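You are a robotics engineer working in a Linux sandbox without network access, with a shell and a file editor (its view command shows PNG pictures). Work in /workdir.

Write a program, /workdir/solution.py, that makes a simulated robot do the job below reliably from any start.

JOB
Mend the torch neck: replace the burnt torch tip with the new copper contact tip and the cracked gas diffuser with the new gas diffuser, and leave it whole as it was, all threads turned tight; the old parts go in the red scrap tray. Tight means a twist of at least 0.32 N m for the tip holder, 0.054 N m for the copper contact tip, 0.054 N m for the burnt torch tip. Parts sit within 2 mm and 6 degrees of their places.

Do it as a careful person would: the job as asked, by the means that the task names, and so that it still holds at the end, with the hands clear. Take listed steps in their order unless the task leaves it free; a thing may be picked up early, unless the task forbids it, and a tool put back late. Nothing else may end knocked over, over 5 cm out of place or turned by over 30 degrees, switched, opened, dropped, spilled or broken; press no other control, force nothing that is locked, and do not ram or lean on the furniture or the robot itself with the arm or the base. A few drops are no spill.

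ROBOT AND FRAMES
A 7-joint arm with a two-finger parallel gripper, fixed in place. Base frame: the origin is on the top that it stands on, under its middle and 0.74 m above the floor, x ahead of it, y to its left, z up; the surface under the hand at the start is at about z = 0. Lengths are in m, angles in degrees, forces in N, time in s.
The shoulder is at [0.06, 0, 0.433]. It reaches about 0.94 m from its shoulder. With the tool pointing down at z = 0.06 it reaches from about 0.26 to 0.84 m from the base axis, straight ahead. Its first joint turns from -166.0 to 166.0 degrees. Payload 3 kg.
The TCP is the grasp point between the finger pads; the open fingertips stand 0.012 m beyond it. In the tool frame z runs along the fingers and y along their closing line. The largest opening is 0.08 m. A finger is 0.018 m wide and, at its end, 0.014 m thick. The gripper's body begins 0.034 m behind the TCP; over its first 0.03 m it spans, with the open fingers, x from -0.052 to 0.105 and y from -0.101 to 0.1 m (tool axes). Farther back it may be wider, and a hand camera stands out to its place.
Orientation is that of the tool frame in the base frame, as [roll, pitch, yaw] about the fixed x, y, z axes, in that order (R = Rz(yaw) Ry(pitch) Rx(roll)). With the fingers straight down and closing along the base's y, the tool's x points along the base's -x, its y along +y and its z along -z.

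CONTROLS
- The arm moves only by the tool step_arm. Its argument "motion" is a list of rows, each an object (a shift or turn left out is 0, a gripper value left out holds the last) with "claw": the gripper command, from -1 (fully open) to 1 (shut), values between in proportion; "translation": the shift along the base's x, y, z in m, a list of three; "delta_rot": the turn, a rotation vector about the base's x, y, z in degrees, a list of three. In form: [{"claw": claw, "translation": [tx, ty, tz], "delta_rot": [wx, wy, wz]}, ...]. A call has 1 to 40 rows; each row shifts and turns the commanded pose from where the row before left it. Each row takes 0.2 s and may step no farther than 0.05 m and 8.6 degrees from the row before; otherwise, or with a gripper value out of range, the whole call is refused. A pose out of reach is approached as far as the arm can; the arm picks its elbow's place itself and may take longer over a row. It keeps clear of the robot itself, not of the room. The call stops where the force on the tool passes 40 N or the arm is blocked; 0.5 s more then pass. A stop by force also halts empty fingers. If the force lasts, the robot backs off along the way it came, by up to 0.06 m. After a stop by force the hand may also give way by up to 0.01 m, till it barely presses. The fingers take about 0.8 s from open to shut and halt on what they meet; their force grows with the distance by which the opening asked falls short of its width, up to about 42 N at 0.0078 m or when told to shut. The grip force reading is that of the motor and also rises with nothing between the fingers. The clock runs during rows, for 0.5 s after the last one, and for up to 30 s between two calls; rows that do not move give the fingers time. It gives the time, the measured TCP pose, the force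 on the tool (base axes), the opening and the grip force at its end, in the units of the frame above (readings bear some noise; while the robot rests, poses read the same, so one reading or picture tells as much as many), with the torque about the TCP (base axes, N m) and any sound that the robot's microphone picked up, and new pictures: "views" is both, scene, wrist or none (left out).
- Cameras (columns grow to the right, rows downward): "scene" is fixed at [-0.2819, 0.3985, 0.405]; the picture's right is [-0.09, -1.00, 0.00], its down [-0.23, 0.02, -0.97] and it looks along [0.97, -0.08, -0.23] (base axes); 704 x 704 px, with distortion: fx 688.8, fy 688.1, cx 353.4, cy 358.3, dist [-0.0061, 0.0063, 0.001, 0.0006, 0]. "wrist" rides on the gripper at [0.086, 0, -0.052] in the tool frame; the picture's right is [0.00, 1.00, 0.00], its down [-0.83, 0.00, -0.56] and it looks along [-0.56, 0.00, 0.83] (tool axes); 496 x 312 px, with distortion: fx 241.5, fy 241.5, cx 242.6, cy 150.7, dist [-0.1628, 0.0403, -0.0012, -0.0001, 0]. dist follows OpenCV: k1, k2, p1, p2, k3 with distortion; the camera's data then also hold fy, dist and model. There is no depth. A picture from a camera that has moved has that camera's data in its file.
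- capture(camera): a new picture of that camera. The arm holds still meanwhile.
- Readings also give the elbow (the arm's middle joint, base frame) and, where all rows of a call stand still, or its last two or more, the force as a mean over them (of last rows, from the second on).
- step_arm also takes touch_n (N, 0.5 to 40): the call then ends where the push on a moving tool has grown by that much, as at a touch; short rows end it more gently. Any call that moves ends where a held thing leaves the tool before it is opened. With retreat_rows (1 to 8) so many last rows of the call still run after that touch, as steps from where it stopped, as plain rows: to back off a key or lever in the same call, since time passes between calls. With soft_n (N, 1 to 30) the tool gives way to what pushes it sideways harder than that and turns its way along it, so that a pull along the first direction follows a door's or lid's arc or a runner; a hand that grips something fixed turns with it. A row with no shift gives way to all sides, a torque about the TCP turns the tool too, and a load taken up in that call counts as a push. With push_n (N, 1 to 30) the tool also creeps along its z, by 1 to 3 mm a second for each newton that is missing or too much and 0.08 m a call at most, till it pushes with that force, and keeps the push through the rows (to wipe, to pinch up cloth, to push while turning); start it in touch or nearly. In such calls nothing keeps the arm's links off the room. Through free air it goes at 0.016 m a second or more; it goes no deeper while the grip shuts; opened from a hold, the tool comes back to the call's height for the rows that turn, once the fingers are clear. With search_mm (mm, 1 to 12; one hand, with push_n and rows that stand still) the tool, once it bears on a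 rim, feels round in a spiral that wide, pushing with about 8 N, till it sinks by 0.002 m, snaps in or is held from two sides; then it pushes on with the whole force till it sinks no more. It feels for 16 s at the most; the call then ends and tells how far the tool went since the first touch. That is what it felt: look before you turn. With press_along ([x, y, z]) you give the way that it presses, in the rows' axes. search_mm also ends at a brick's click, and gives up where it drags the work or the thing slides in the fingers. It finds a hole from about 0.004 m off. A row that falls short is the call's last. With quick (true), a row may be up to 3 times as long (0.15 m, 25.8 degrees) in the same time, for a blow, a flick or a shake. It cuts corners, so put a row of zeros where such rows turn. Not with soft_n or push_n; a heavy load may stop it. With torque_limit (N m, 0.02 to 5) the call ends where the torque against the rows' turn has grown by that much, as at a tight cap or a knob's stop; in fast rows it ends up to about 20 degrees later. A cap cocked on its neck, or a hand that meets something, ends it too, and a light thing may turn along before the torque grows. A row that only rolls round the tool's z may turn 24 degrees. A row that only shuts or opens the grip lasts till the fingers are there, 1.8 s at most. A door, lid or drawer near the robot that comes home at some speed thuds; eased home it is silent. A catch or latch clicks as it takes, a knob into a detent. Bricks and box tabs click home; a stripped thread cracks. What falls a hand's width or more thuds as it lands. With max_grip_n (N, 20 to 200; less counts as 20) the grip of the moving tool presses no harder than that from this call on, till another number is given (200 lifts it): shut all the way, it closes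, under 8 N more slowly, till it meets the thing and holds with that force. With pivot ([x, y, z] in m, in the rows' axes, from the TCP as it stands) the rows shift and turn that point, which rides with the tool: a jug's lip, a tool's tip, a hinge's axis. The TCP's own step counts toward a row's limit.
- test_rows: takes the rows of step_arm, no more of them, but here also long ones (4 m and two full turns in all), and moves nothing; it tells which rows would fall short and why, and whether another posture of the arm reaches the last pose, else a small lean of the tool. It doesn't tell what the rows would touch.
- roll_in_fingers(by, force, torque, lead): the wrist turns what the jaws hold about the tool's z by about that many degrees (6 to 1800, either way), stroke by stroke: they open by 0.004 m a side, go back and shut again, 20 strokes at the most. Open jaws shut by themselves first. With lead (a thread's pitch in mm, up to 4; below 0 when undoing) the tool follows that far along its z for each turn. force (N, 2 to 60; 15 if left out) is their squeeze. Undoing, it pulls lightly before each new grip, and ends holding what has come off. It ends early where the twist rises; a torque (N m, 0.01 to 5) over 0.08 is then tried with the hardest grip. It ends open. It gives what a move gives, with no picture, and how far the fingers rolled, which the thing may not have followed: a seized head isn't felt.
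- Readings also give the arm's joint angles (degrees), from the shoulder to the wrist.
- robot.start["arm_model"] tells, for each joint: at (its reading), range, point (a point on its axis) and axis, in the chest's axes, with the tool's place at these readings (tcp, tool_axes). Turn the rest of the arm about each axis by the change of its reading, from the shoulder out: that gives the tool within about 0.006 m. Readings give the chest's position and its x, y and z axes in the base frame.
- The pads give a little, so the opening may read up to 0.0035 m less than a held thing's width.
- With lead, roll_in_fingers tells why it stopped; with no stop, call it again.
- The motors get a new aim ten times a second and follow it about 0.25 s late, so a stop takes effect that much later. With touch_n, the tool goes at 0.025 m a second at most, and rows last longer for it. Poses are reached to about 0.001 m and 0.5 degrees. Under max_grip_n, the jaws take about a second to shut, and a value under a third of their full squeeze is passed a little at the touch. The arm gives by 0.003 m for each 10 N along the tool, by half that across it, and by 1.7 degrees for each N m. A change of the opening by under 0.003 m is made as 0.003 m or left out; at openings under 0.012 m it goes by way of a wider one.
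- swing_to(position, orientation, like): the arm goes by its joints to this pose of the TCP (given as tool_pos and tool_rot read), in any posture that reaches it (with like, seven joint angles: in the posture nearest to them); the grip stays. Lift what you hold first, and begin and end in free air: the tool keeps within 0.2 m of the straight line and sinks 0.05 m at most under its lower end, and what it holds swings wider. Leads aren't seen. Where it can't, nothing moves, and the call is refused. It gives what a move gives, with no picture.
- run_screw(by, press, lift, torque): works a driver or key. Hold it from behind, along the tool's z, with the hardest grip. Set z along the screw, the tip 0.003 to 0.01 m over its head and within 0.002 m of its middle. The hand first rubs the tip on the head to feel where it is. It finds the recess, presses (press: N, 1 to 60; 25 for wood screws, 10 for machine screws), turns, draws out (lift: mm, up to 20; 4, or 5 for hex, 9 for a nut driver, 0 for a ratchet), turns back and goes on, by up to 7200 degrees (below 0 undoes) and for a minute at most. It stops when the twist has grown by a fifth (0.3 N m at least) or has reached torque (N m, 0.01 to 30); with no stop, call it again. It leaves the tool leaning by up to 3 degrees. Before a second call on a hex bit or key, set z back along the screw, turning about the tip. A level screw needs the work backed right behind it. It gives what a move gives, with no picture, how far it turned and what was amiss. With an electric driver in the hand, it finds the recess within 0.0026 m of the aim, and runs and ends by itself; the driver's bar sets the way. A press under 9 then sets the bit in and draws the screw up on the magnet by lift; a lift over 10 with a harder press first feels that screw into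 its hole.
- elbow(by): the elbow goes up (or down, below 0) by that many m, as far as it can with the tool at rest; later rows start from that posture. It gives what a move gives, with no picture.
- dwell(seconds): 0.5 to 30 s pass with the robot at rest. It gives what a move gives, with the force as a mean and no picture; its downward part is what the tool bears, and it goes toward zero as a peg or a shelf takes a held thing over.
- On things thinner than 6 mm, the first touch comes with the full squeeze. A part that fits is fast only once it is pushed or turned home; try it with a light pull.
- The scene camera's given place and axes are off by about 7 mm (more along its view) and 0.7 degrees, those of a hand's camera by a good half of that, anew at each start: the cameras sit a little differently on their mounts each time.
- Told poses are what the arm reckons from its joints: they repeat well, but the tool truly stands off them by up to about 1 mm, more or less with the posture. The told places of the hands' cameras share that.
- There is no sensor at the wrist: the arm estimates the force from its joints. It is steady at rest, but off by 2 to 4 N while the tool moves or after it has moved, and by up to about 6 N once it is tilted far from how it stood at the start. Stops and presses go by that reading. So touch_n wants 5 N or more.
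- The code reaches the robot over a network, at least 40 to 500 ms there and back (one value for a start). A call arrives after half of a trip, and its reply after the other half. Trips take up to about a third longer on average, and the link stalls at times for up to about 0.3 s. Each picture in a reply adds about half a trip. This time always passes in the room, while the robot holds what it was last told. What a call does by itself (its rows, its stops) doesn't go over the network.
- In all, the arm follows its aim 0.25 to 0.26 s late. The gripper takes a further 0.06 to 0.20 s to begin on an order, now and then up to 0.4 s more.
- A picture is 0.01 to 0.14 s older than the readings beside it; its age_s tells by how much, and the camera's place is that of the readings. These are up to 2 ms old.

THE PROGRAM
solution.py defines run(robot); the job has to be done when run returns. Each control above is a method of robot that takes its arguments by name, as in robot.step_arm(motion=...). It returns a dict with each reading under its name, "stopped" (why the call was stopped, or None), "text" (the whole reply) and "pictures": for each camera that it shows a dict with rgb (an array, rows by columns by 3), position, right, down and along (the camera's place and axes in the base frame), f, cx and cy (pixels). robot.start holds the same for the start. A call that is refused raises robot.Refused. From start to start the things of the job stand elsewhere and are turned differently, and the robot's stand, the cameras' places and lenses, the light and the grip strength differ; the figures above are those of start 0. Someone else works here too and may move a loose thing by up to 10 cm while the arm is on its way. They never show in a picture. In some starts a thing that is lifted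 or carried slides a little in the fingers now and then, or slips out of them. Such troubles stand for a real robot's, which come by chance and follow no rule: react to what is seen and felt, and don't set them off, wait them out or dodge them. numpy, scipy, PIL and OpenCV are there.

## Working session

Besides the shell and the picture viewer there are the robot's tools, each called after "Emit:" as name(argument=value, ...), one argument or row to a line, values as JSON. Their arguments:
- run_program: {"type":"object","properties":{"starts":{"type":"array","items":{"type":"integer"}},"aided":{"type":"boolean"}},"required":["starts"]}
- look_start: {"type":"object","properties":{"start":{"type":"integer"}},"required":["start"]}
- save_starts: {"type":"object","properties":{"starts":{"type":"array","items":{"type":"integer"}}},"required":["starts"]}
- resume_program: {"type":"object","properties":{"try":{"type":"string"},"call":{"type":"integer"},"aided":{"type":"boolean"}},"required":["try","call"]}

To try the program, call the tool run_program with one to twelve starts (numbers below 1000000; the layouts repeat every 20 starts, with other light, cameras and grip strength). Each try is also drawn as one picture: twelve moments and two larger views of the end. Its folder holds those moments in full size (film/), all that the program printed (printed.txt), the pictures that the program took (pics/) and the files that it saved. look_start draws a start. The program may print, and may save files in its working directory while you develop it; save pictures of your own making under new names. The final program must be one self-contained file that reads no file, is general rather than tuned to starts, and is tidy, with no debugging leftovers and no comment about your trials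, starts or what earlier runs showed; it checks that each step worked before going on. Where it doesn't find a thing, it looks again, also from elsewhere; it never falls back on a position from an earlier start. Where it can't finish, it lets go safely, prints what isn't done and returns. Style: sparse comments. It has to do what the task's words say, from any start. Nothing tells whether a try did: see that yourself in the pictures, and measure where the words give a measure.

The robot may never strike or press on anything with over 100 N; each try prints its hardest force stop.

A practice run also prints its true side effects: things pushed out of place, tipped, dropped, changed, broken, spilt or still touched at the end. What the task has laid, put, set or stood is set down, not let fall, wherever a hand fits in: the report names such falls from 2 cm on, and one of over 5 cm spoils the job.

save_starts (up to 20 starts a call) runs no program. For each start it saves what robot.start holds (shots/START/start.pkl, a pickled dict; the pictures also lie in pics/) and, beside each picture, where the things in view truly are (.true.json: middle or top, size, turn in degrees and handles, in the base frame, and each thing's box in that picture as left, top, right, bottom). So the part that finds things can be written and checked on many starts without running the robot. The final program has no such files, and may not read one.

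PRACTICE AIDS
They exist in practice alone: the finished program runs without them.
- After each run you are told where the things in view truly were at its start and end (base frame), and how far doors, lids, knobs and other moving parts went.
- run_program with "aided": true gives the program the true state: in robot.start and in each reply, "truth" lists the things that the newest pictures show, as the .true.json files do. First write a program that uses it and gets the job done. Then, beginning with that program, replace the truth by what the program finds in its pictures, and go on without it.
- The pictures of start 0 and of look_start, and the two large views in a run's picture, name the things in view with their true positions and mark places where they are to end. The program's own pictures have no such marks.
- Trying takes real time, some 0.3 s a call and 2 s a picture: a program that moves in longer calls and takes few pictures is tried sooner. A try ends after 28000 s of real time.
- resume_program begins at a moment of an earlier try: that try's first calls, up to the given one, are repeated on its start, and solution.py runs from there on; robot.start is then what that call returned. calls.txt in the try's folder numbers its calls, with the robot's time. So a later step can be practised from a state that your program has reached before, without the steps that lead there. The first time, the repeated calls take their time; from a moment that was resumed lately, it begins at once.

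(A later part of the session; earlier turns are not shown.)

```bash
cd /workdir && cat src/a_geom.py src/b_arm.py
```

```text
"""Mend the torch neck: swap the contact tip and the gas diffuser, then press the nozzle back on."""
import contextlib
import functools
import itertools

import cv2
import numpy as np
from scipy.optimize import least_squares
from scipy.spatial.transform import Rotation

UP = np.array([0.0, 0.0, 1.0])
FINGER_END = 0.012


class Failed(Exception):
    """A step could not be done."""


    """A step did not work and has to be begun anew."""


class Blocked(Again):
    """The arm did not get where it was sent."""


class Dropped(Again):
    """The held part left the fingers."""


# ---------------------------------------------------------------- geometry

def norm(v):
    return np.linalg.norm(v, axis=-1)


def unit(v):
    return np.asarray(v, float) / norm(v)[..., None]


def turn(vector):
    return Rotation.from_rotvec(vector, degrees=True).as_matrix()


def turn_between(a, b):
    return Rotation.from_matrix(b @ np.swapaxes(a, -1, -2)).as_rotvec(degrees=True)


def heading(angle):
    a = np.radians(angle)
    return np.stack([np.cos(a), np.sin(a), 0 * a], -1)


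def bearing(v):
    return np.degrees(np.arctan2(v[..., 1], v[..., 0]))


def wrap(angle):
    return (angle + 180) % 360 - 180


def at_height(p, z):
    return np.array([p[0], p[1], z])


def grid(*axes):
    return np.array(list(itertools.product(*axes)), float)


def axes_along(z):
    """A frame whose third axis is z."""
    x = unit(np.cross(UP if abs(z[2]) < 0.9 else [0, 1, 0], z))
    return np.column_stack([x, np.cross(z, x), z])


def tool_axes(yaw, pitch=0.0, roll=0.0):
    """Fingers down with the camera's side toward yaw; pitch raises the camera's side."""
    return turn(yaw * UP) @ turn([180, 0, 0]) @ turn([0, pitch, 0]) @ turn([roll, 0, 0])


def yaw_and_lean(axes):
    side = np.cross(-UP, axes[:, 2])
    lean = side / max(norm(side), 1e-9) * np.degrees(np.arctan2(norm(side), -axes[2, 2]))
    return np.array([bearing((turn(-lean) @ axes)[:, 0]), lean[0], lean[1]])


def from_yaw_and_lean(values):
    values = np.atleast_2d(values)
    lean = np.column_stack([values[:, 1:], np.zeros(len(values))])
    return turn(lean) @ turn(values[:, :1] * UP) @ turn([180, 0, 0])


class Solid:
    """A box (three half sizes) or a cylinder along its third axis (radius, half length)."""

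    def __init__(self, centre, half, axes=np.eye(3)):
        self.centre, self.half, self.axes = np.array(centre, float), np.array(half, float), axes
        if len(half) == 3:
            corners = grid(*[(-1, 1)] * 3) * self.half
        else:
            corners = np.vstack([1.04 * half[0] * heading(np.arange(0, 360, 30)) + end * half[1] * UP for end in (-1, 1)])
        self.corners = self.centre + corners @ axes.T
        self.low, self.high = self.corners.min(0), self.corners.max(0)

    def distance(self, points):
        local = np.abs((points - self.centre) @ self.axes)
        if len(self.half) == 2:
            local = np.stack([np.hypot(local[..., 0], local[..., 1]), local[..., 2]], -1)
        out = local - self.half
        return norm(np.maximum(out, 0)) + np.minimum(out.max(-1), 0)


def post(place, radius, bottom, top):
    return Solid(at_height(place, (bottom + top) / 2), (radius, (top - bottom) / 2))


def clearance(balls, solids, far=0.03):
    """For each set of balls (x, y, z, radius), the least gap to the solids, capped at far."""
    gaps = np.full(balls.shape[:-1], far)
    lowest = balls[..., 2] - balls[..., 3] - far
    for solid in solids:
        near = lowest < solid.high[2]
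        some = balls[near]
        reach = some[:, 3:] + far
        close = ((some[:, :2] > solid.low[:2] - reach) & (some[:, :2] < solid.high[:2] + reach)).all(1)
        near[near] = close
        gaps[near] = np.minimum(gaps[near], solid.distance(some[close, :3]) - some[close, 3])
    return gaps.min(-1)


def carried(balls, places, axes):
    """Balls given in the tool's frame, at each of the tool's poses."""
    centres = places[:, None] + balls[:, :3] @ np.swapaxes(axes, 1, 2)
    return np.concatenate([centres, np.broadcast_to(balls[:, 3:], centres.shape[:2] + (1,))], 2)


def finger_balls(opening, fine=1):
    """Points of the fingers in the tool's frame; fine divides the steps between them."""
    x, out, level, side = grid(np.linspace(-0.009, 0.009, 3 * fine + 1), np.linspace(0, 1, 2 * fine + 1),
                               np.linspace(0, 5, 5 * fine + 1), (-1, 1)).T
    z, inner, outer = [np.interp(level, range(6), values) for values in (
        (0.012, 0.006, 0, -0.008, -0.016, -0.025), (0, 0, 0, 0, 0.002, 0.004),
        (0.014, 0.014, 0.014, 0.016, 0.021, 0.027))]
    return np.column_stack([x, side * (opening / 2 + inner + out * (outer - inner)), z, 0 * z])


def fingers_pass(begin, end, axes, opening, solids):
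    """Whether the fingers get from begin to end without meeting the solids, not even with a corner."""
    places = np.linspace(begin, end, 2 + int(norm(end - begin) / 0.003))
    return any(clearance(carried(finger_balls(opening, fine), places, axes[None]), solids, 0.007).min() > least
               for fine, least in ((1, 0.006), (3, 0.0007)))


def fingers_at(places, axes, openings):
    shut = finger_balls(0.0001)
    balls = carried(shut, places, axes)
    balls[..., :3] += np.sign(shut[:, 1:2]) * (axes[:, :, 1] * np.reshape(openings, (-1, 1)) / 2)[:, None]
    return balls


def hand_balls():
    span = np.linspace(-0.091, 0.091, 19)
    body = [(side * x, y, z, 0.01) for side in (-1, 1) for y in span
            for x, z in ((0.003, -0.044), (0.011, -0.044), (0.014, -0.058), (0.018, -0.074), (0.022, -0.09))]
    box = grid((-0.034, -0.046), (-0.024, -0.012, 0, 0.012, 0.024), (-0.051, -0.065, -0.08, -0.095), (0.007,))
    camera = grid((-0.01, 0, 0.01), (-0.01, 0, 0.01), (-0.022, -0.013, -0.004), (0.008,))
    camera[:, :3] = camera[:, :3] @ turn([0, -34, 0]).T + [0.086, 0, -0.052]
    bracket = np.linspace([0.035, 0, -0.1, 0.012], [0.085, 0, -0.07, 0.012], 6)
    wrist = [(0, 0, -0.125, 0.05), (0, 0, -0.17, 0.058), (0, 0, -0.21, 0.062), (0, 0, -0.235, 0.055),
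             (0, 0.065, -0.125, 0.032), (0, -0.065, -0.125, 0.032)]
    return np.vstack([body, box, camera, bracket, wrist])


HAND = hand_balls()
FOREARM = np.array([(0, -0.01, 0.056), (0, 0.045, 0.062), (0, 0.085, 0.052), (0.05, 0.085, 0.045), (0.1, 0.08, 0.045),
                    (0.14, 0.07, 0.045), (0.18, 0.05, 0.056), (0.22, 0, 0.062), (0.29, 0, 0.062)])
BENCH = Solid((0, 0, -0.5), (3, 3, 0.5))
PEDESTAL = Solid((-0.065, 0, 0.05), (0.235, 0.23, 0.055))


class Kinematics:
    def __init__(self, start):
        model = start["arm_model"]
        chest, origin = np.array(start["chest axes"], float).T, np.array(start["chest position"], float)
        self.rest = np.array(model["at"], float)
        self.low, self.high = np.array(model["range"], float).T
        self.points = np.array(model["point"]) @ chest.T + origin
        self.axes = unit(np.array(model["axis"]) @ chest.T)
        self.tcp = chest @ model["tcp"] + origin
        self.tool = Rotation.from_matrix(chest @ np.array(model["tool_axes"]).T).as_matrix()
        self.skew = np.cross(np.eye(3), self.axes[:, None])

    def forward(self, joints):
        angles = np.radians(joints - self.rest)[..., None, None]
        turns = np.eye(3) + np.sin(angles) * self.skew + (1 - np.cos(angles)) * (self.skew @ self.skew)
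        frame, shift = np.tile(np.eye(3), (len(joints), 1, 1)), np.zeros((len(joints), 3))
        points, axes = np.empty((2, len(joints), 7, 3))
        for i in range(7):
            points[:, i], axes[:, i] = frame @ self.points[i] + shift, frame @ self.axes[i]
            frame = frame @ turns[:, i]
            shift = points[:, i] - frame @ self.points[i]
        return frame @ self.tcp + shift, frame @ self.tool, points, axes

    @staticmethod
    def rates(tcp, points, hinges):
        return np.concatenate([np.cross(hinges, tcp[:, None] - points), 0.3 * hinges], 2)

    def solve(self, places, axes, joints, rounds):
        """Least-motion inverse kinematics; also tells the degrees left to the nearest joint limit."""
        for _ in range(rounds):
            tcp, tool, points, hinges = self.forward(joints)
            error = np.hstack([places - tcp, 0.3 * np.radians(turn_between(tool, axes))])
            rates = self.rates(tcp, points, hinges)
            square = np.swapaxes(rates, 1, 2) @ rates + 1e-5 * np.eye(6)
            step = np.degrees(rates @ np.linalg.solve(square, error[..., None]))[..., 0]
            joints = joints + step * np.minimum(1, 15 / (np.abs(step).max(1, keepdims=True) + 1e-9))
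        return joints, np.where(norm(error) < 0.002, self.room(joints), -np.inf)

    def room(self, joints):
        return np.minimum(np.minimum(joints - self.low, self.high - joints).min(-1), joints[..., 3] - 33)

    def posture(self, places, axes):
        """The plain elbow-up posture for each pose."""
        way = bearing(places - self.points[0])
        seeds = np.tile([0.0, 30, 0, 125, 0, 25, 0], (len(places), 1))
        seeds[:, 0] = way
        middle = (self.low[6] + self.high[6]) / 2
        yaws = np.array([yaw_and_lean(a)[0] for a in axes])
        seeds[:, 6] = middle + wrap(way - yaws + 180 - middle)
        return self.solve(places, axes, seeds, 20)

    def elbow_sweep(self, joints):
        """The postures that the arm may pass as its elbow rises with the tool at rest."""
        track = [joints]
        place, axes = self.forward(joints[None])[:2]
        for side in (-1, 1):
            at, way, top = joints[None], None, -np.inf
            for _ in range(40):
                tcp, _, points, hinges = self.forward(at)
                top = max(top, points[0, 3, 2])
                if points[0, 3, 2] < top - 0.01 or self.room(at)[0] < 0:
                    break
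                track.append(at[0])
                idle = np.linalg.svd(self.rates(tcp, points, hinges)[0])[0][:, -1]
                way = idle * (side if way is None else np.sign(idle @ way))
                at = self.solve(place, axes, at + 10 * way, 2)[0]
        return np.array(track)

    def link_balls(self, joints):
        _, _, points, axes = self.forward(joints)
        back, side, radius = FOREARM.T[..., None]
        centres = points[:, None, 4] - back * axes[:, None, 4] + side * axes[:, None, 5]
        return np.concatenate([centres, np.broadcast_to(radius, centres.shape[:2] + (1,))], 2)

# ---------------------------------------------------------------- motion

HIGH = 0.36


class Arm:
    def __init__(self, robot):
        self.robot = robot
        self.model = Kinematics(robot.start)
        self.solids = {"bench": [BENCH], "pedestal": [PEDESTAL]}
        self.claw = -1.0
        self.load = np.zeros((0, 4))
        self.read(robot.start, 1.0)

    def read(self, reply, trust):
        """Takes a reply in; trust is how far the commanded pose is taken to be the measured one."""
        self.reply = reply
        self.place = np.array(reply["tool_pos"], float)
        self.axes = Rotation.from_euler("xyz", reply["tool_rot"], degrees=True).as_matrix()
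        self.joints = np.array(reply["joint angles"], float)
        self.force = np.array(reply.get("mean force", reply["wrist_force"]), float)
        self.width = reply["width"]
        if trust == 1 or reply["stopped"]:
            self.aim, self.aim_axes = self.place, self.axes
        else:
            self.aim = self.aim + trust * (self.place - self.aim)
            self.aim_axes = turn(trust * turn_between(self.aim_axes, self.axes)) @ self.aim_axes
        if self.holding and (self.width < 0.003 or "left the tool" in (reply["stopped"] or "")):
            self.load = np.zeros((0, 4))
            raise Dropped
        return reply

    @property
    def holding(self):
        return len(self.load) > 0

    def obstacles(self, ignore=()):
        return [solid for name, group in self.solids.items() if name not in ignore for solid in group]

    def send(self, places, axes, trust=0.4, **options):
        """Passes through the poses, a row for each; returns why it stopped, if it did."""
        for first in range(0, len(places), 40):
            rows = []
            for place, frame in zip(places[first:first + 40], axes[first:first + 40]):
                rows.append({"claw": self.claw, "translation": (place - self.aim).tolist(),
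                             "delta_rot": turn_between(self.aim_axes, frame).tolist()})
                self.aim, self.aim_axes = place, frame
            try:
                reply = self.robot.step_arm(motion=rows, **options)
            except self.robot.Refused as why:
                self.aim, self.aim_axes = self.place, self.axes
                raise Blocked(f"a move was refused ({why})") from why
            if self.read(reply, trust)["stopped"]:
                return reply["stopped"]
        return None

    def stay(self, rows=3, **options):
        return self.send([self.aim] * rows, [self.aim_axes] * rows, trust=0, **options)

    def line(self, place, axes=None, step=0.01, **options):
        swing = np.zeros(3) if axes is None else turn_between(self.aim_axes, axes)
        count = int(max(1, np.ceil(norm(place - self.aim) / step - 1e-6), np.ceil(norm(swing) / 6)))
        share = np.arange(1, count + 1)[:, None] / count
        return self.send(self.aim + share * (place - self.aim), turn(share * swing) @ self.aim_axes, **options)

    def move(self, place, axes=None, step=0.01):
        for _ in range(3):
            if self.line(place, axes, step):
                break
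            if norm(self.place - place) < 0.004:
                return
            self.aim, self.aim_axes = self.place, self.axes
        raise Blocked(f"the hand did not get where it was sent ({self.reply['stopped'] or 'it fell short'})")

    def settle(self, place, axes, within):
        for _ in range(4):
            if norm(self.place - place) < within and norm(turn_between(self.axes, axes)) < 0.7:
                break
            self.line(self.aim + 0.7 * (place - self.place),
                      turn(0.5 * turn_between(self.axes, axes)) @ self.aim_axes, trust=0)
        self.aim, self.aim_axes = self.place, self.axes

    def press(self, force, rows=8, **options):
        self.stay(rows, push_n=force, press_along=[0, 0, -1], **options)
        self.aim, self.aim_axes = self.place, self.axes
        return self.reply["text"]

    def open_to(self, opening):
        self.load = np.zeros((0, 4))
        self.claw = float(np.clip(1 - opening / 0.04, -1, 1))
        self.stay(2)

    def spread(self, opening):
        """Sets the opening of the empty fingers, after rising to where there is room for that."""
        widths = np.linspace(self.width, opening, 8)
        for place in self.place + np.outer((0, 0.02, 0.05, 0.1, 0.2), UP):
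            sweep = fingers_at(np.tile(place, (8, 1)), np.tile(self.axes, (8, 1, 1)), widths)
            if clearance(sweep, self.obstacles()).min() > 0.005 and (place[2] == self.place[2] or self.go(place, self.axes)):
                return self.open_to(opening)
        raise Blocked("there was no room to open the fingers")

    def shut(self, force):
        self.claw = 1.0
        self.stay(4, max_grip_n=force)
        return self.width

    def gaps(self, places, axes, joints):
        balls = carried(np.vstack([HAND, finger_balls(self.width), self.load]), places, axes)
        return clearance(np.concatenate([balls, self.model.link_balls(joints)], 1), self.obstacles())

    def ease(self, places, axes):
        """For each pose, the room left in the joints (degrees) and the gap round the arm and the hand's body."""
        joints, room = self.model.posture(places, axes)
        balls = np.concatenate([carried(HAND, places, axes), self.model.link_balls(joints)], 1)
        return room, clearance(balls, self.obstacles())

    def can_go_on(self, joints, axes, places):
        """For each posture, whether the forearm is clear, and stays clear and in reach on through the places."""
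        good = clearance(self.model.link_balls(joints), self.obstacles()) > 0.005
        for place in places:
            joints, room = self.model.solve(place, axes, joints, 8)
            good &= (room > 2) & (clearance(self.model.link_balls(joints), self.obstacles()) > 0.005)
        return good

    def paths(self, place, axes):
        """Ways to a pose, the low and short ones first."""
        begin, end = yaw_and_lean(self.aim_axes), yaw_and_lean(axes)
        spin = wrap(end[0] - begin[0])
        stride = 0.016 if self.holding else 0.04
        top = max(self.aim[2], place[2])
        middle = (self.aim + place) / 2
        aside = np.cross(UP, heading(bearing(place - self.aim)))
        bends = [0 * UP, 0.1 * aside, -0.1 * aside]
        for level, bend, way in itertools.product(
                [None, top, top + 0.012] + [z for z in (0.09, 0.13, 0.17, 0.24, 0.32, 0.4) if z > top + 0.02],
                bends, (spin, spin - 360 * np.sign(spin))):
            end[0] = begin[0] + way
            if level is None:
                corners = [(self.aim, 0), (middle + bend, 0.5), (place, 1)]
            else:
                corners = [(self.aim, 0), (at_height(self.aim, level), 0), (at_height(middle + bend, level), 0.5),
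                           (at_height(place, level), 1), (place, 1)]
            states = []
            for (p, u), (q, v) in zip(corners, corners[1:]):
                count = int(np.ceil(max(norm(q - p) / stride, (v - u) * (abs(way) + norm((end - begin)[1:])) / 8)))
                states += list(np.linspace([*p, *(begin + u * (end - begin))],
                                           [*q, *(begin + v * (end - begin))], count + 1)[1:])
            yield np.array(states or [[*place, *end]])

    def route(self, place, axes, then=()):
        """A clear way to the pose, after which the places in then are within reach too; or None."""
        paths = sorted(self.paths(place, axes), key=len)
        rows = len(paths[-1])
        states = np.array([np.vstack([p, np.tile(p[-1], (rows - len(p), 1))]) for p in paths])
        joints, good = np.tile(self.joints, (len(paths), 1)), np.ones(len(paths), bool)
        least, twist = min(2, self.model.room(self.joints) - 1), max(75, abs(self.joints[2]) + 5)
        track = [joints]
        for state in np.swapaxes(states, 0, 1):
            joints, room = self.model.solve(state[:, :3], from_yaw_and_lean(state[:, 3:]), joints, 3)
            good &= (room > least) & (np.abs(joints[:, 2]) < twist)
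            track.append(joints)
            if not good.any():
                return None
        best, most = None, -np.inf
        for i in np.flatnonzero(good & self.can_go_on(joints, axes, then)):
            places, frames = paths[i][:, :3], from_yaw_and_lean(paths[i][:, 3:])
            way = np.array(track)[:len(places) + 1, i]
            halves = np.vstack([[(self.aim + places[0]) / 2], (places[1:] + places[:-1]) / 2])
            before = np.vstack([[self.aim_axes], frames[:-1]])
            between = turn(turn_between(before, frames) / 2) @ before
            checked = np.vstack([[self.aim], halves, places])
            gaps = self.gaps(checked, np.vstack([[self.aim_axes], between, frames]),
                             np.vstack([way[:1], (way[1:] + way[:-1]) / 2, way[1:]]))
            if gaps[-1] < 0.002 or gaps.min() < min(0.008, gaps[0], gaps[-1]) - 0.001:
                continue
            wanted = np.minimum(gaps[0] + 0.15 * norm(checked - self.aim), gaps[-1] + 0.15 * norm(checked - place))
            slack = (gaps - np.minimum(wanted - 0.001, 0.016)).min()
            if slack > most:
                best, most = (places, frames), slack
            if slack >= 0:
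                break
        return best if most > -0.01 else None

    def swing(self, place, axes):
        """Goes by the joints to the plain posture at a pose high over the bench."""
        joints, room = self.model.posture(place[None], axes[None])
        if room[0] < 3 or min(self.place[2], place[2]) < HIGH - 0.01 or self.ease(place[None], axes[None])[1][0] < 0.02:
            return False
        angles = Rotation.from_matrix(axes).as_euler("xyz", degrees=True).tolist()
        try:
            self.read(self.robot.swing_to(position=place.tolist(), orientation=angles, like=joints[0].tolist()), 1)
        except self.robot.Refused:
            return False
        return norm(self.place - place) < 0.01

    def untwist(self):
        """Rises and takes the plain posture, in the middle of the joints' ranges."""
        way = bearing(self.place)
        for place in (at_height(self.place, HIGH), at_height(0.5 * heading(way), HIGH)):
            if self.travel(place, self.axes) or self.travel(place, tool_axes(yaw_and_lean(self.axes)[0])):
                return self.swing(at_height(0.55 * heading(way), HIGH), tool_axes(way + 150))
        return False

    def travel(self, place, axes, then=()):
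        way = self.route(place, axes, then)
        if way is None:
            return False
        if self.send(*way):
            raise Blocked(f"the arm was held up on its way ({self.reply['stopped']})")
        if norm(self.place - place) > 0.006:
            self.aim, self.aim_axes = self.place, self.axes
            return False
        return True

    def go(self, place, axes, then=()):
        """Travels to the pose by a clear way; False if there is none."""
        if not self.travel(place, axes, then):
            return self.swing(place, axes)
        if abs(self.joints[2]) > 18 and self.axes[2, 2] < -0.7:
            postures = self.model.elbow_sweep(self.joints)
            if self.can_go_on(postures, axes, then).all():
                self.read(self.robot.elbow(by=0.1), 1)
                log("elbow", postures[0], postures[np.abs(postures - self.joints).max(1).argmin()], self.joints)
        return self.can_go_on(self.joints[None], axes, then)[0]

    def go_first(self, poses, above=0.0):
        """Travels to above the first of the poses that there is a way to, and gives it; None if there is none."""
        for untwisted in (False, True):
            for place, axes in poses:
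                if self.go(place + above * UP, axes, [place]):
                    return place, axes
            if untwisted or not poses or not self.untwist():
                return None
```

```bash
cd /workdir && cat src/g_job.py
```

```text
# ---------------------------------------------------------------- handling

HOLDER_TOP, TIP_TOP, TIP_IN_MOUTH = 0.108, 0.138, 0.124
PITCH = 1.25
SPINS = np.arange(0, 360, 10)
LEANS = (0, 10, -10, 20, -20, 30)
TRIES = 5


class Job:
    def __init__(self, robot):
        self.robot, self.arm = robot, Arm(robot)
        self.nozzle = Part("nozzle", "copper", NOZZLE_SHAPE, 0.101, 0.013, NOZZLE_BORE)
        self.old_tip = Part("burnt tip", "brown", TIP_SHAPE, 0.119, 0.007)
        self.new_tip = Part("new tip", "copper", TIP_SHAPE, 0.119, 0.007)
        self.old_diffuser = Part("cracked diffuser", "brown", DIFFUSER_SHAPE, 0.0965, 0.004)
        self.new_diffuser = Part("new diffuser", "white", DIFFUSER_SHAPE, 0.0965, 0.004, (0.007, 0.0105))
        self.holder = Part("tip holder", "brass", [[(-0.0045, 0.0085), (0.0045, 0.0085)]], 0.0825, 0.009)
        self.parts = [self.nozzle, self.old_tip, self.old_diffuser, self.new_diffuser, self.new_tip]
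        self.eyes = Eyes(robot, self.arm, self.parts)
        self.grasp = None
        self.random = np.random.default_rng(0)

    def on_torch(self, height):
        return at_height(self.eyes.torch, height)

    def note(self, part, centre, axis=UP):
        part.centre, part.axis = centre, axis
        self.arm.solids[part.name] = [part.solid()]

    def at_torch(self, part):
        return part.centre is not None and norm((part.centre - self.eyes.torch)[:2]) < 0.012

    def lies_beside(self, other, part):
        return (other.name in self.arm.solids and not self.at_torch(other) and other.colour != "brown"
                and norm(other.centre - part.centre) < 0.035 + other.half + part.half)

    def hover(self, options):
        """Brings the fingers over the first grasp that there is a way to."""
        for grasp in itertools.islice(options, 12):
            if abs(self.arm.width - grasp.opening) > 0.002:
                self.arm.spread(grasp.opening)
            if self.arm.go(grasp.place + grasp.rise, grasp.axes, then=[grasp.place]):
                return grasp
        return None

    def descend(self, place, axes, slow=0.006, beyond=0.0, within=0.0005):
        """Comes straight down to place, the last of it by feel; gives the height left."""
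        arm = self.arm
        arm.settle(at_height(place, arm.place[2]), axes, max(within, 0.0012))
        if arm.place[2] > place[2] + slow + 0.002 and arm.line(place + slow * UP, axes, 0.005, touch_n=10):
            return arm.place[2] - place[2]
        arm.settle(place + slow * UP, axes, within)
        arm.line(place - beyond * UP, axes, 0.001, touch_n=6)
        return arm.place[2] - place[2]

    def close_on(self, grasp):
        arm, part = self.arm, grasp.part
        if self.descend(grasp.place, grasp.axes) < 0.002:
            width = arm.shut(200)
            if -0.004 < width - 2 * part.radius < (0.003 if grasp.square else 0.07):
                self.hold(grasp)
                return True
        self.let_go(grasp)
        return False

    def hold(self, grasp):
        self.arm.solids.pop(grasp.part.name, None)
        self.arm.load, self.grasp = grasp.balls(), grasp

    def let_go(self, grasp):
        self.arm.open_to(grasp.opening)
        self.arm.move(self.arm.place + grasp.rise)

    def release(self, grasp, centre=None):
        """Leaves the part where the hand has it, or upright at centre, and lifts the fingers clear."""
        arm = self.arm
        if centre is None:
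            self.note(grasp.part, arm.place + arm.axes @ grasp.offset, arm.axes @ grasp.along)
        else:
            self.note(grasp.part, centre)
        self.let_go(Grasp(grasp.part, arm.place, arm.axes, grasp.opening))

    def choose(self, places, axes, costs=0.0, opening=None):
        """Of these poses, those that the arm takes with ease and where the fingers can open, the best first."""
        room, gaps = self.arm.ease(places, axes)
        if opening:
            fingers = fingers_at(places + 0.01 * UP, axes, opening)
            gaps = np.minimum(gaps, clearance(fingers, self.arm.obstacles(("bench",))))
        costs = (costs + 30 / np.maximum(room, 1) + 0.03 / np.maximum(gaps, 0.001)
                 + norm(turn_between(self.arm.axes, axes)) / 150)
        return [(places[i], axes[i]) for i in np.argsort(costs) if room[i] > 5 and gaps[i] > 0.005]

    def carry(self, poses, above):
        pose = self.arm.go_first(poses[:15], above)
        if pose is None:
            raise Blocked("there was no clear way for the hand")
        return pose

    def put_down(self, grasp, place, axes):
        self.descend(place, axes, slow=0.012, beyond=0.01, within=0.002)
        self.release(grasp)

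    def resting(self, grasp, spot, lean=0.0):
        """The tool poses that set the held part on a spot the way it stood or lay."""
        part, spot = grasp.part, spot + abs(lean) / 1800 * UP
        if part.upright:
            return grasp.poses(spot + part.half * UP, part.axis, SPINS, lean)
        return grasp.poses(spot + part.radius * UP, unit(part.axis * [1, 1, 0]), SPINS, lean)

    def set_aside(self, grasp):
        poses = []
        for lean, spot in itertools.product(LEANS, self.eyes.free_spots(grasp.part)[:40:4]):
            places, axes = self.resting(grasp, spot, lean)
            poses += self.choose(places, axes, np.abs(wrap(bearing(axes[:, :, 0]) - bearing(-spot))) / 30)[:3]
            if len(poses) > 14:
                break
        self.put_down(grasp, *self.carry(poses, 0.035))

    def nudge(self, part):
        arm = self.arm
        arm.shut(200)
        for begin, end, axes in nudges(arm, part, self.random):
            if arm.go(begin + 0.02 * UP, axes, then=[begin, end]):
                if self.descend(begin, axes) < 0.003:
                    arm.line(end, axes, 0.003, touch_n=15)
                self.note(part, part.centre + at_height(arm.place - begin, 0) * 0.8, part.axis)
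                arm.move(arm.place + 0.02 * UP - 0.003 * unit(end - begin))
                return
        raise Failed(f"the {part.name} lies where the hand cannot get at it")

    def take(self, part, suits=lambda grasp: True):
        """Picks a loose part up by a grasp that suits, first moving it to free bench if there is none."""
        before, missed = np.inf, []
        for _ in range(3 * TRIES):
            self.eyes.locate(part)
            confirmed, before = norm(part.centre - before) < 0.002, part.centre
            missed = missed if confirmed else []
            for other in self.parts:
                if other is not part and self.lies_beside(other, part):
                    self.eyes.measure(other, other.centre)
            options = [grasp for grasp in grasps(self.arm, part) if len(missed) < 3 and not any(map(grasp.like, missed))]
            good = self.hover(grasp for grasp in options[:300] if suits(grasp))
            grasp = good or self.hover(options)
            if grasp is None:
                self.nudge(part)
                continue
            shift = self.eyes.still_there(part)
            if norm(shift) > 0.004 and not confirmed:
                continue
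            if norm(shift) < 0.002:
                grasp.place = grasp.place + 0.5 * shift
            if not self.close_on(grasp):
                missed.append(grasp)
                continue
            self.arm.move(self.arm.place + grasp.rise)
            if good:
                return grasp
            self.set_aside(grasp)
        raise Failed(f"the {part.name} could not be picked up")

    def grip_on_torch(self, part, across=UP):
        """Shuts the fingers on a part on the torch, square to across where they can; None if it is not there."""
        on_neck = [other.name for other in self.parts if self.at_torch(other)]
        options = [grasp for grasp in grasps(self.arm, part, ("neck", *on_neck)) if grasp.along[2] < -0.999]
        grasp = self.hover(sorted(options, key=lambda grasp: abs(grasp.axes[:, 1] @ across) > 0.3))
        if grasp is None:
            raise Failed(f"the hand cannot get at the {part.name} on the torch")
        if self.close_on(grasp):
            return grasp
        self.arm.solids.pop(part.name, None)
        part.centre = None
        return None

    def roll(self, by, **options):
        self.arm.load = np.zeros((0, 4))
        return self.arm.read(self.robot.roll_in_fingers(by=by, **options), 1)["stopped"] or ""

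    def unscrew(self, grasp):
        arm, part = self.arm, grasp.part
        for _ in range(TRIES):
            free = "come off" in self.roll(-900, force=40, lead=-PITCH)
            part.centre = arm.place - part.hold * UP
            grasp = Grasp(part, arm.place, arm.axes, grasp.opening)
            self.hold(grasp)
            arm.shut(200)
            if free:
                return grasp
        arm.load = np.zeros((0, 4))
        raise Failed(f"the {part.name} did not come off its thread")

    def tighten(self, torques, times, by, **options):
        """Turns the gripped part till it has taken one of the torques so many times running."""
        streak = 0
        for torque in torques:
            streak = streak + 1 if "twist" in self.roll(by, torque=torque, **options) else 0
            if streak == times:
                return True
        return False

    def lift_off(self, grasp):
        arm, part = self.arm, grasp.part
        height = (TIP_TOP if part is self.nozzle else HOLDER_TOP) + part.half + 0.02
        arm.line(arm.place + 0.012 * UP, step=0.002)
        arm.move(at_height(arm.place, max(arm.place[2], height - (arm.axes @ grasp.offset)[2])), step=0.006)

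    def take_off(self, part):
        """Takes a part off the torch; None if it is not there."""
        if not self.at_torch(part):
            return None
        grasp = self.grip_on_torch(part)
        if grasp:
            grasp = self.unscrew(grasp) if part.shape is TIP_SHAPE else grasp
            self.lift_off(grasp)
        return grasp

    def clear_hand(self):
        """Draws the hand up out of whatever it is at, and sets down what it holds."""
        arm = self.arm
        if not arm.holding and 0.003 < arm.width and arm.claw == 1:
            arm.open_to(arm.width + 0.008)
        arm.line(arm.place + 0.04 * UP, step=0.005, touch_n=15)
        if arm.holding:
            if norm((arm.place - self.eyes.torch)[:2]) < 0.04:
                self.lift_off(self.grasp)
            self.set_aside(self.grasp)

    def persist(self, step, part):
        """Does a step with a part, beginning anew whenever the part slips or does not go on."""
        for attempt in range(TRIES):
            try:
                if attempt:
                    self.clear_hand()
                return step(part)
            except Dropped:
                print(f"The {part.name} slipped from the fingers.")
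                log("DROPPED", part.name)
                part.centre = self.arm.place + self.arm.axes @ self.grasp.offset
                if self.at_torch(part):
                    self.note(part, self.on_torch(part.seat + 0.003))
                self.robot.dwell(seconds=8)
            except Again as why:
                log("AGAIN", why)
                print(f"Trying again: {why}.")
        raise Failed(f"it did not work with the {part.name} in {TRIES} tries")

    def scrap(self, part):
        grasp = self.take_off(part)
        if grasp is None and self.eyes.in_tray(part):
            return
        self.bring_to_tray(grasp or self.take(part))
        if not self.eyes.in_tray(part):
            raise Again(f"the {part.name} does not show in the tray")

    def tray_poses(self, grasp):
        """Tool poses that set the held part down in the tray, away from its walls and from what lies in it."""
        tray = self.eyes.tray
        local = grid((-0.025, 0.025, 0, -0.045, 0.045), (-0.02, 0.02, 0, -0.03, 0.03), [0])
        spots = at_height(tray.centre, TRAY_FLOOR) + local @ tray.axes.T
        balls = np.column_stack([spots, np.full(len(spots), grasp.part.radius)])
        gaps = clearance(balls[:, None], self.arm.obstacles(("bench", "tray")))
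        order = np.argsort(norm(np.abs(local) - [0.025, 0.02, 0]) - 2 * gaps)
        poses = []
        for lean, spot in itertools.product(LEANS, spots[order[gaps[order] > 0.012]]):
            poses += self.choose(*self.resting(grasp, spot, lean), opening=grasp.opening)[:2]
            if len(poses) > 14:
                break
        return poses

    def bring_to_tray(self, grasp):
        for attempt in range(TRIES):
            if attempt or self.eyes.tray is None:
                self.eyes.locate_tray()
            place, axes = self.carry(self.tray_poses(grasp), 0.045)
            if self.eyes.shows_tray(self.eyes.look()):
                return self.put_down(grasp, place, axes)
        raise Failed("the scrap tray was not where it was seen")

    def mount(self, part, neck_top, rest, sure, entered):
        """Fetches a part and lowers it onto the torch. It is on if it stops less than sure above rest, or else if
        it is felt in and entered holds for the height left."""
        arm = self.arm
        grasp = self.take_off(part) or self.take(part, self.mountable)
        above = neck_top + part.half + 0.02 - rest
        place, axes = self.carry(self.choose(*grasp.poses(self.on_torch(rest), UP, SPINS)), above)
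        left = self.descend(place, axes, slow=above - 0.004, beyond=0.004, within=0.0004)
        log("mount left", left)
        if arm.reply["stopped"]:
            if left < sure or "sank" in arm.press(8, 3, search_mm=4) and entered(arm.place[2] - place[2]):
                log("after search", arm.place[2] - place[2])
                return grasp
        self.lift_off(grasp)
        self.set_aside(grasp)
        raise Again(f"the {part.name} did not go onto the torch")

    def mountable(self, grasp):
        part = grasp.part
        return (grasp.square and part.end_known
                and len(self.choose(*grasp.poses(self.on_torch(part.seat + 0.005), UP, SPINS))) > 2)

    def stands_at(self, height, push=0):
        """Touches the torch's top with shut fingers, after a push if one is given; whether it is at height."""
        arm = self.arm
        arm.shut(200)
        axes = np.array([tool_axes(yaw) for yaw in SPINS])
        place, axes = self.carry(self.choose(np.tile(self.on_torch(height + FINGER_END), (len(axes), 1)), axes), 0.03)
        left = self.descend(place, axes, slow=0.024, beyond=0.004, within=0.001)
        if push:
            arm.press(push, 12)
            arm.press(2, 4)
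            left = arm.place[2] - place[2]
        arm.move(place + 0.03 * UP)
        log("felt", height, left)
        return -0.002 < left < 0.0022

    # The steps

    def prepare(self):
        self.eyes.survey()
        torch = self.eyes.torch
        self.arm.solids["neck"] = [post(torch, 0.011, 0.04, 0.078), post(torch, 0.0098, 0.078, 0.087),
                                   post(torch, 0.007, 0.087, HOLDER_TOP)]
        for part in (self.nozzle, self.old_tip, self.old_diffuser):
            self.note(part, self.on_torch(part.seat))
        for part in (self.new_tip, self.new_diffuser):
            guesses = self.eyes.spot(part, self.eyes.overviews)
            if guesses:
                self.note(part, guesses[0])
            else:
                self.eyes.locate(part)

    def remove_nozzle(self, part):
        grasp = self.take_off(part)
        if grasp:
            self.set_aside(grasp)
        else:
            self.eyes.locate(part)

    def tighten_holder(self, part):
        part.centre = self.on_torch(part.seat)
        grasp = self.grip_on_torch(part)
        if grasp is None:
            raise Again("the tip holder was not gripped")
        tight = self.tighten((0.4, 0.38, 0.36, 0.34), 1, 240, force=40)
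        self.let_go(grasp)
        if not tight:
            raise Failed("the tip holder did not take the twist of a tight thread")

    def fit_diffuser(self, part):
        grasp = self.mount(part, HOLDER_TOP, part.seat, 0.004, lambda left: left < 0.017)
        self.release(grasp, self.on_torch(part.seat))
        if not self.stands_at(HOLDER_TOP) and not self.stands_at(HOLDER_TOP, 10):
            raise Again("the new diffuser is not down on its seat")

    def fit_tip(self, part):
        standing = self.on_torch(TIP_IN_MOUTH)

        def in_mouth(left):
            return abs(left) < 0.002 or self.eyes.top_end_error(part, standing) < 0.003

        self.release(self.mount(part, HOLDER_TOP, TIP_IN_MOUTH, -np.inf, in_mouth), standing)
        grasp = self.grip_on_torch(part)
        if grasp is None:
            raise Again("the new tip did not stay in the holder")
        tight = self.tighten((0.1, 0.1, 0.09, 0.09, 0.082, 0.082, 0.07, 0.07), 2, 900, force=15, lead=PITCH)
        self.release(grasp, self.on_torch(part.seat))
        if not (tight and self.stands_at(TIP_TOP)):
            self.set_aside(self.take_off(part) or self.take(part))
            raise Again("the new tip did not screw home")

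    def fit_nozzle(self, part):
        grasp = self.mount(part, TIP_TOP, part.seat, 0.028, lambda left: left < 0.036)
        for force in (12, 22, 30):
            if "snap" in self.arm.press(force):
                break
        self.arm.press(20, 3)
        self.arm.press(2, 4)
        closing = self.arm.axes[:, 1]
        self.release(grasp, self.on_torch(part.seat))
        if not self.stands_at(NOZZLE_TOP) and not self.stands_at(NOZZLE_TOP, 30):
            raise Again("the nozzle is not home")

        # It can swing between the pads as it goes home; a grip across the first one stands it straight.
        grasp = self.grip_on_torch(part, closing)
        if grasp:
            self.release(grasp, self.on_torch(part.seat))

    def steps(self):
        return [("take the nozzle off", self.remove_nozzle, self.nozzle),
                ("put the burnt tip in the scrap tray", self.scrap, self.old_tip),
                ("put the cracked diffuser in the scrap tray", self.scrap, self.old_diffuser),
                ("make sure that the tip holder is tight", self.tighten_holder, self.holder),
                ("put the new diffuser on", self.fit_diffuser, self.new_diffuser),
                ("screw the new tip in", self.fit_tip, self.new_tip),
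                ("press the nozzle back on", self.fit_nozzle, self.nozzle)]

    def work(self, undone):
        """Does the steps in their order and strikes them from undone; one that the rest does not need may be left."""
        self.prepare()
        for words, step, part in self.steps():
            log("=====", step.__name__)
            try:
                self.persist(step, part)
                undone.remove(words)
            except Failed as why:
                if step == self.tighten_holder or step == self.scrap and not self.at_torch(part):
                    print(f"Going on, though {why}.")
                    self.clear_hand()
                else:
                    raise

    def finish(self):
        """Leaves the hand empty and clear of the work."""
        arm = self.arm
            self.clear_hand()
        with contextlib.suppress(Again):
            if arm.holding:
                arm.line(at_height(arm.place, 0), step=0.004, touch_n=6)
                arm.open_to(arm.width + 0.01)
        with contextlib.suppress(Again):
            arm.line(at_height(arm.place, max(arm.place[2], 0.24)), step=0.02)


def run(robot):
    job = Job(robot)
    undone = [words for words, _, _ in job.steps()]
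    try:
        job.work(undone)
    except Exception as why:
        log("STOP", __import__("traceback").format_exc())
        print(f"Stopping: {why}.")
    job.finish()
    print("Not done: " + "; ".join(undone) + "." if undone else "The torch neck is mended.")
```

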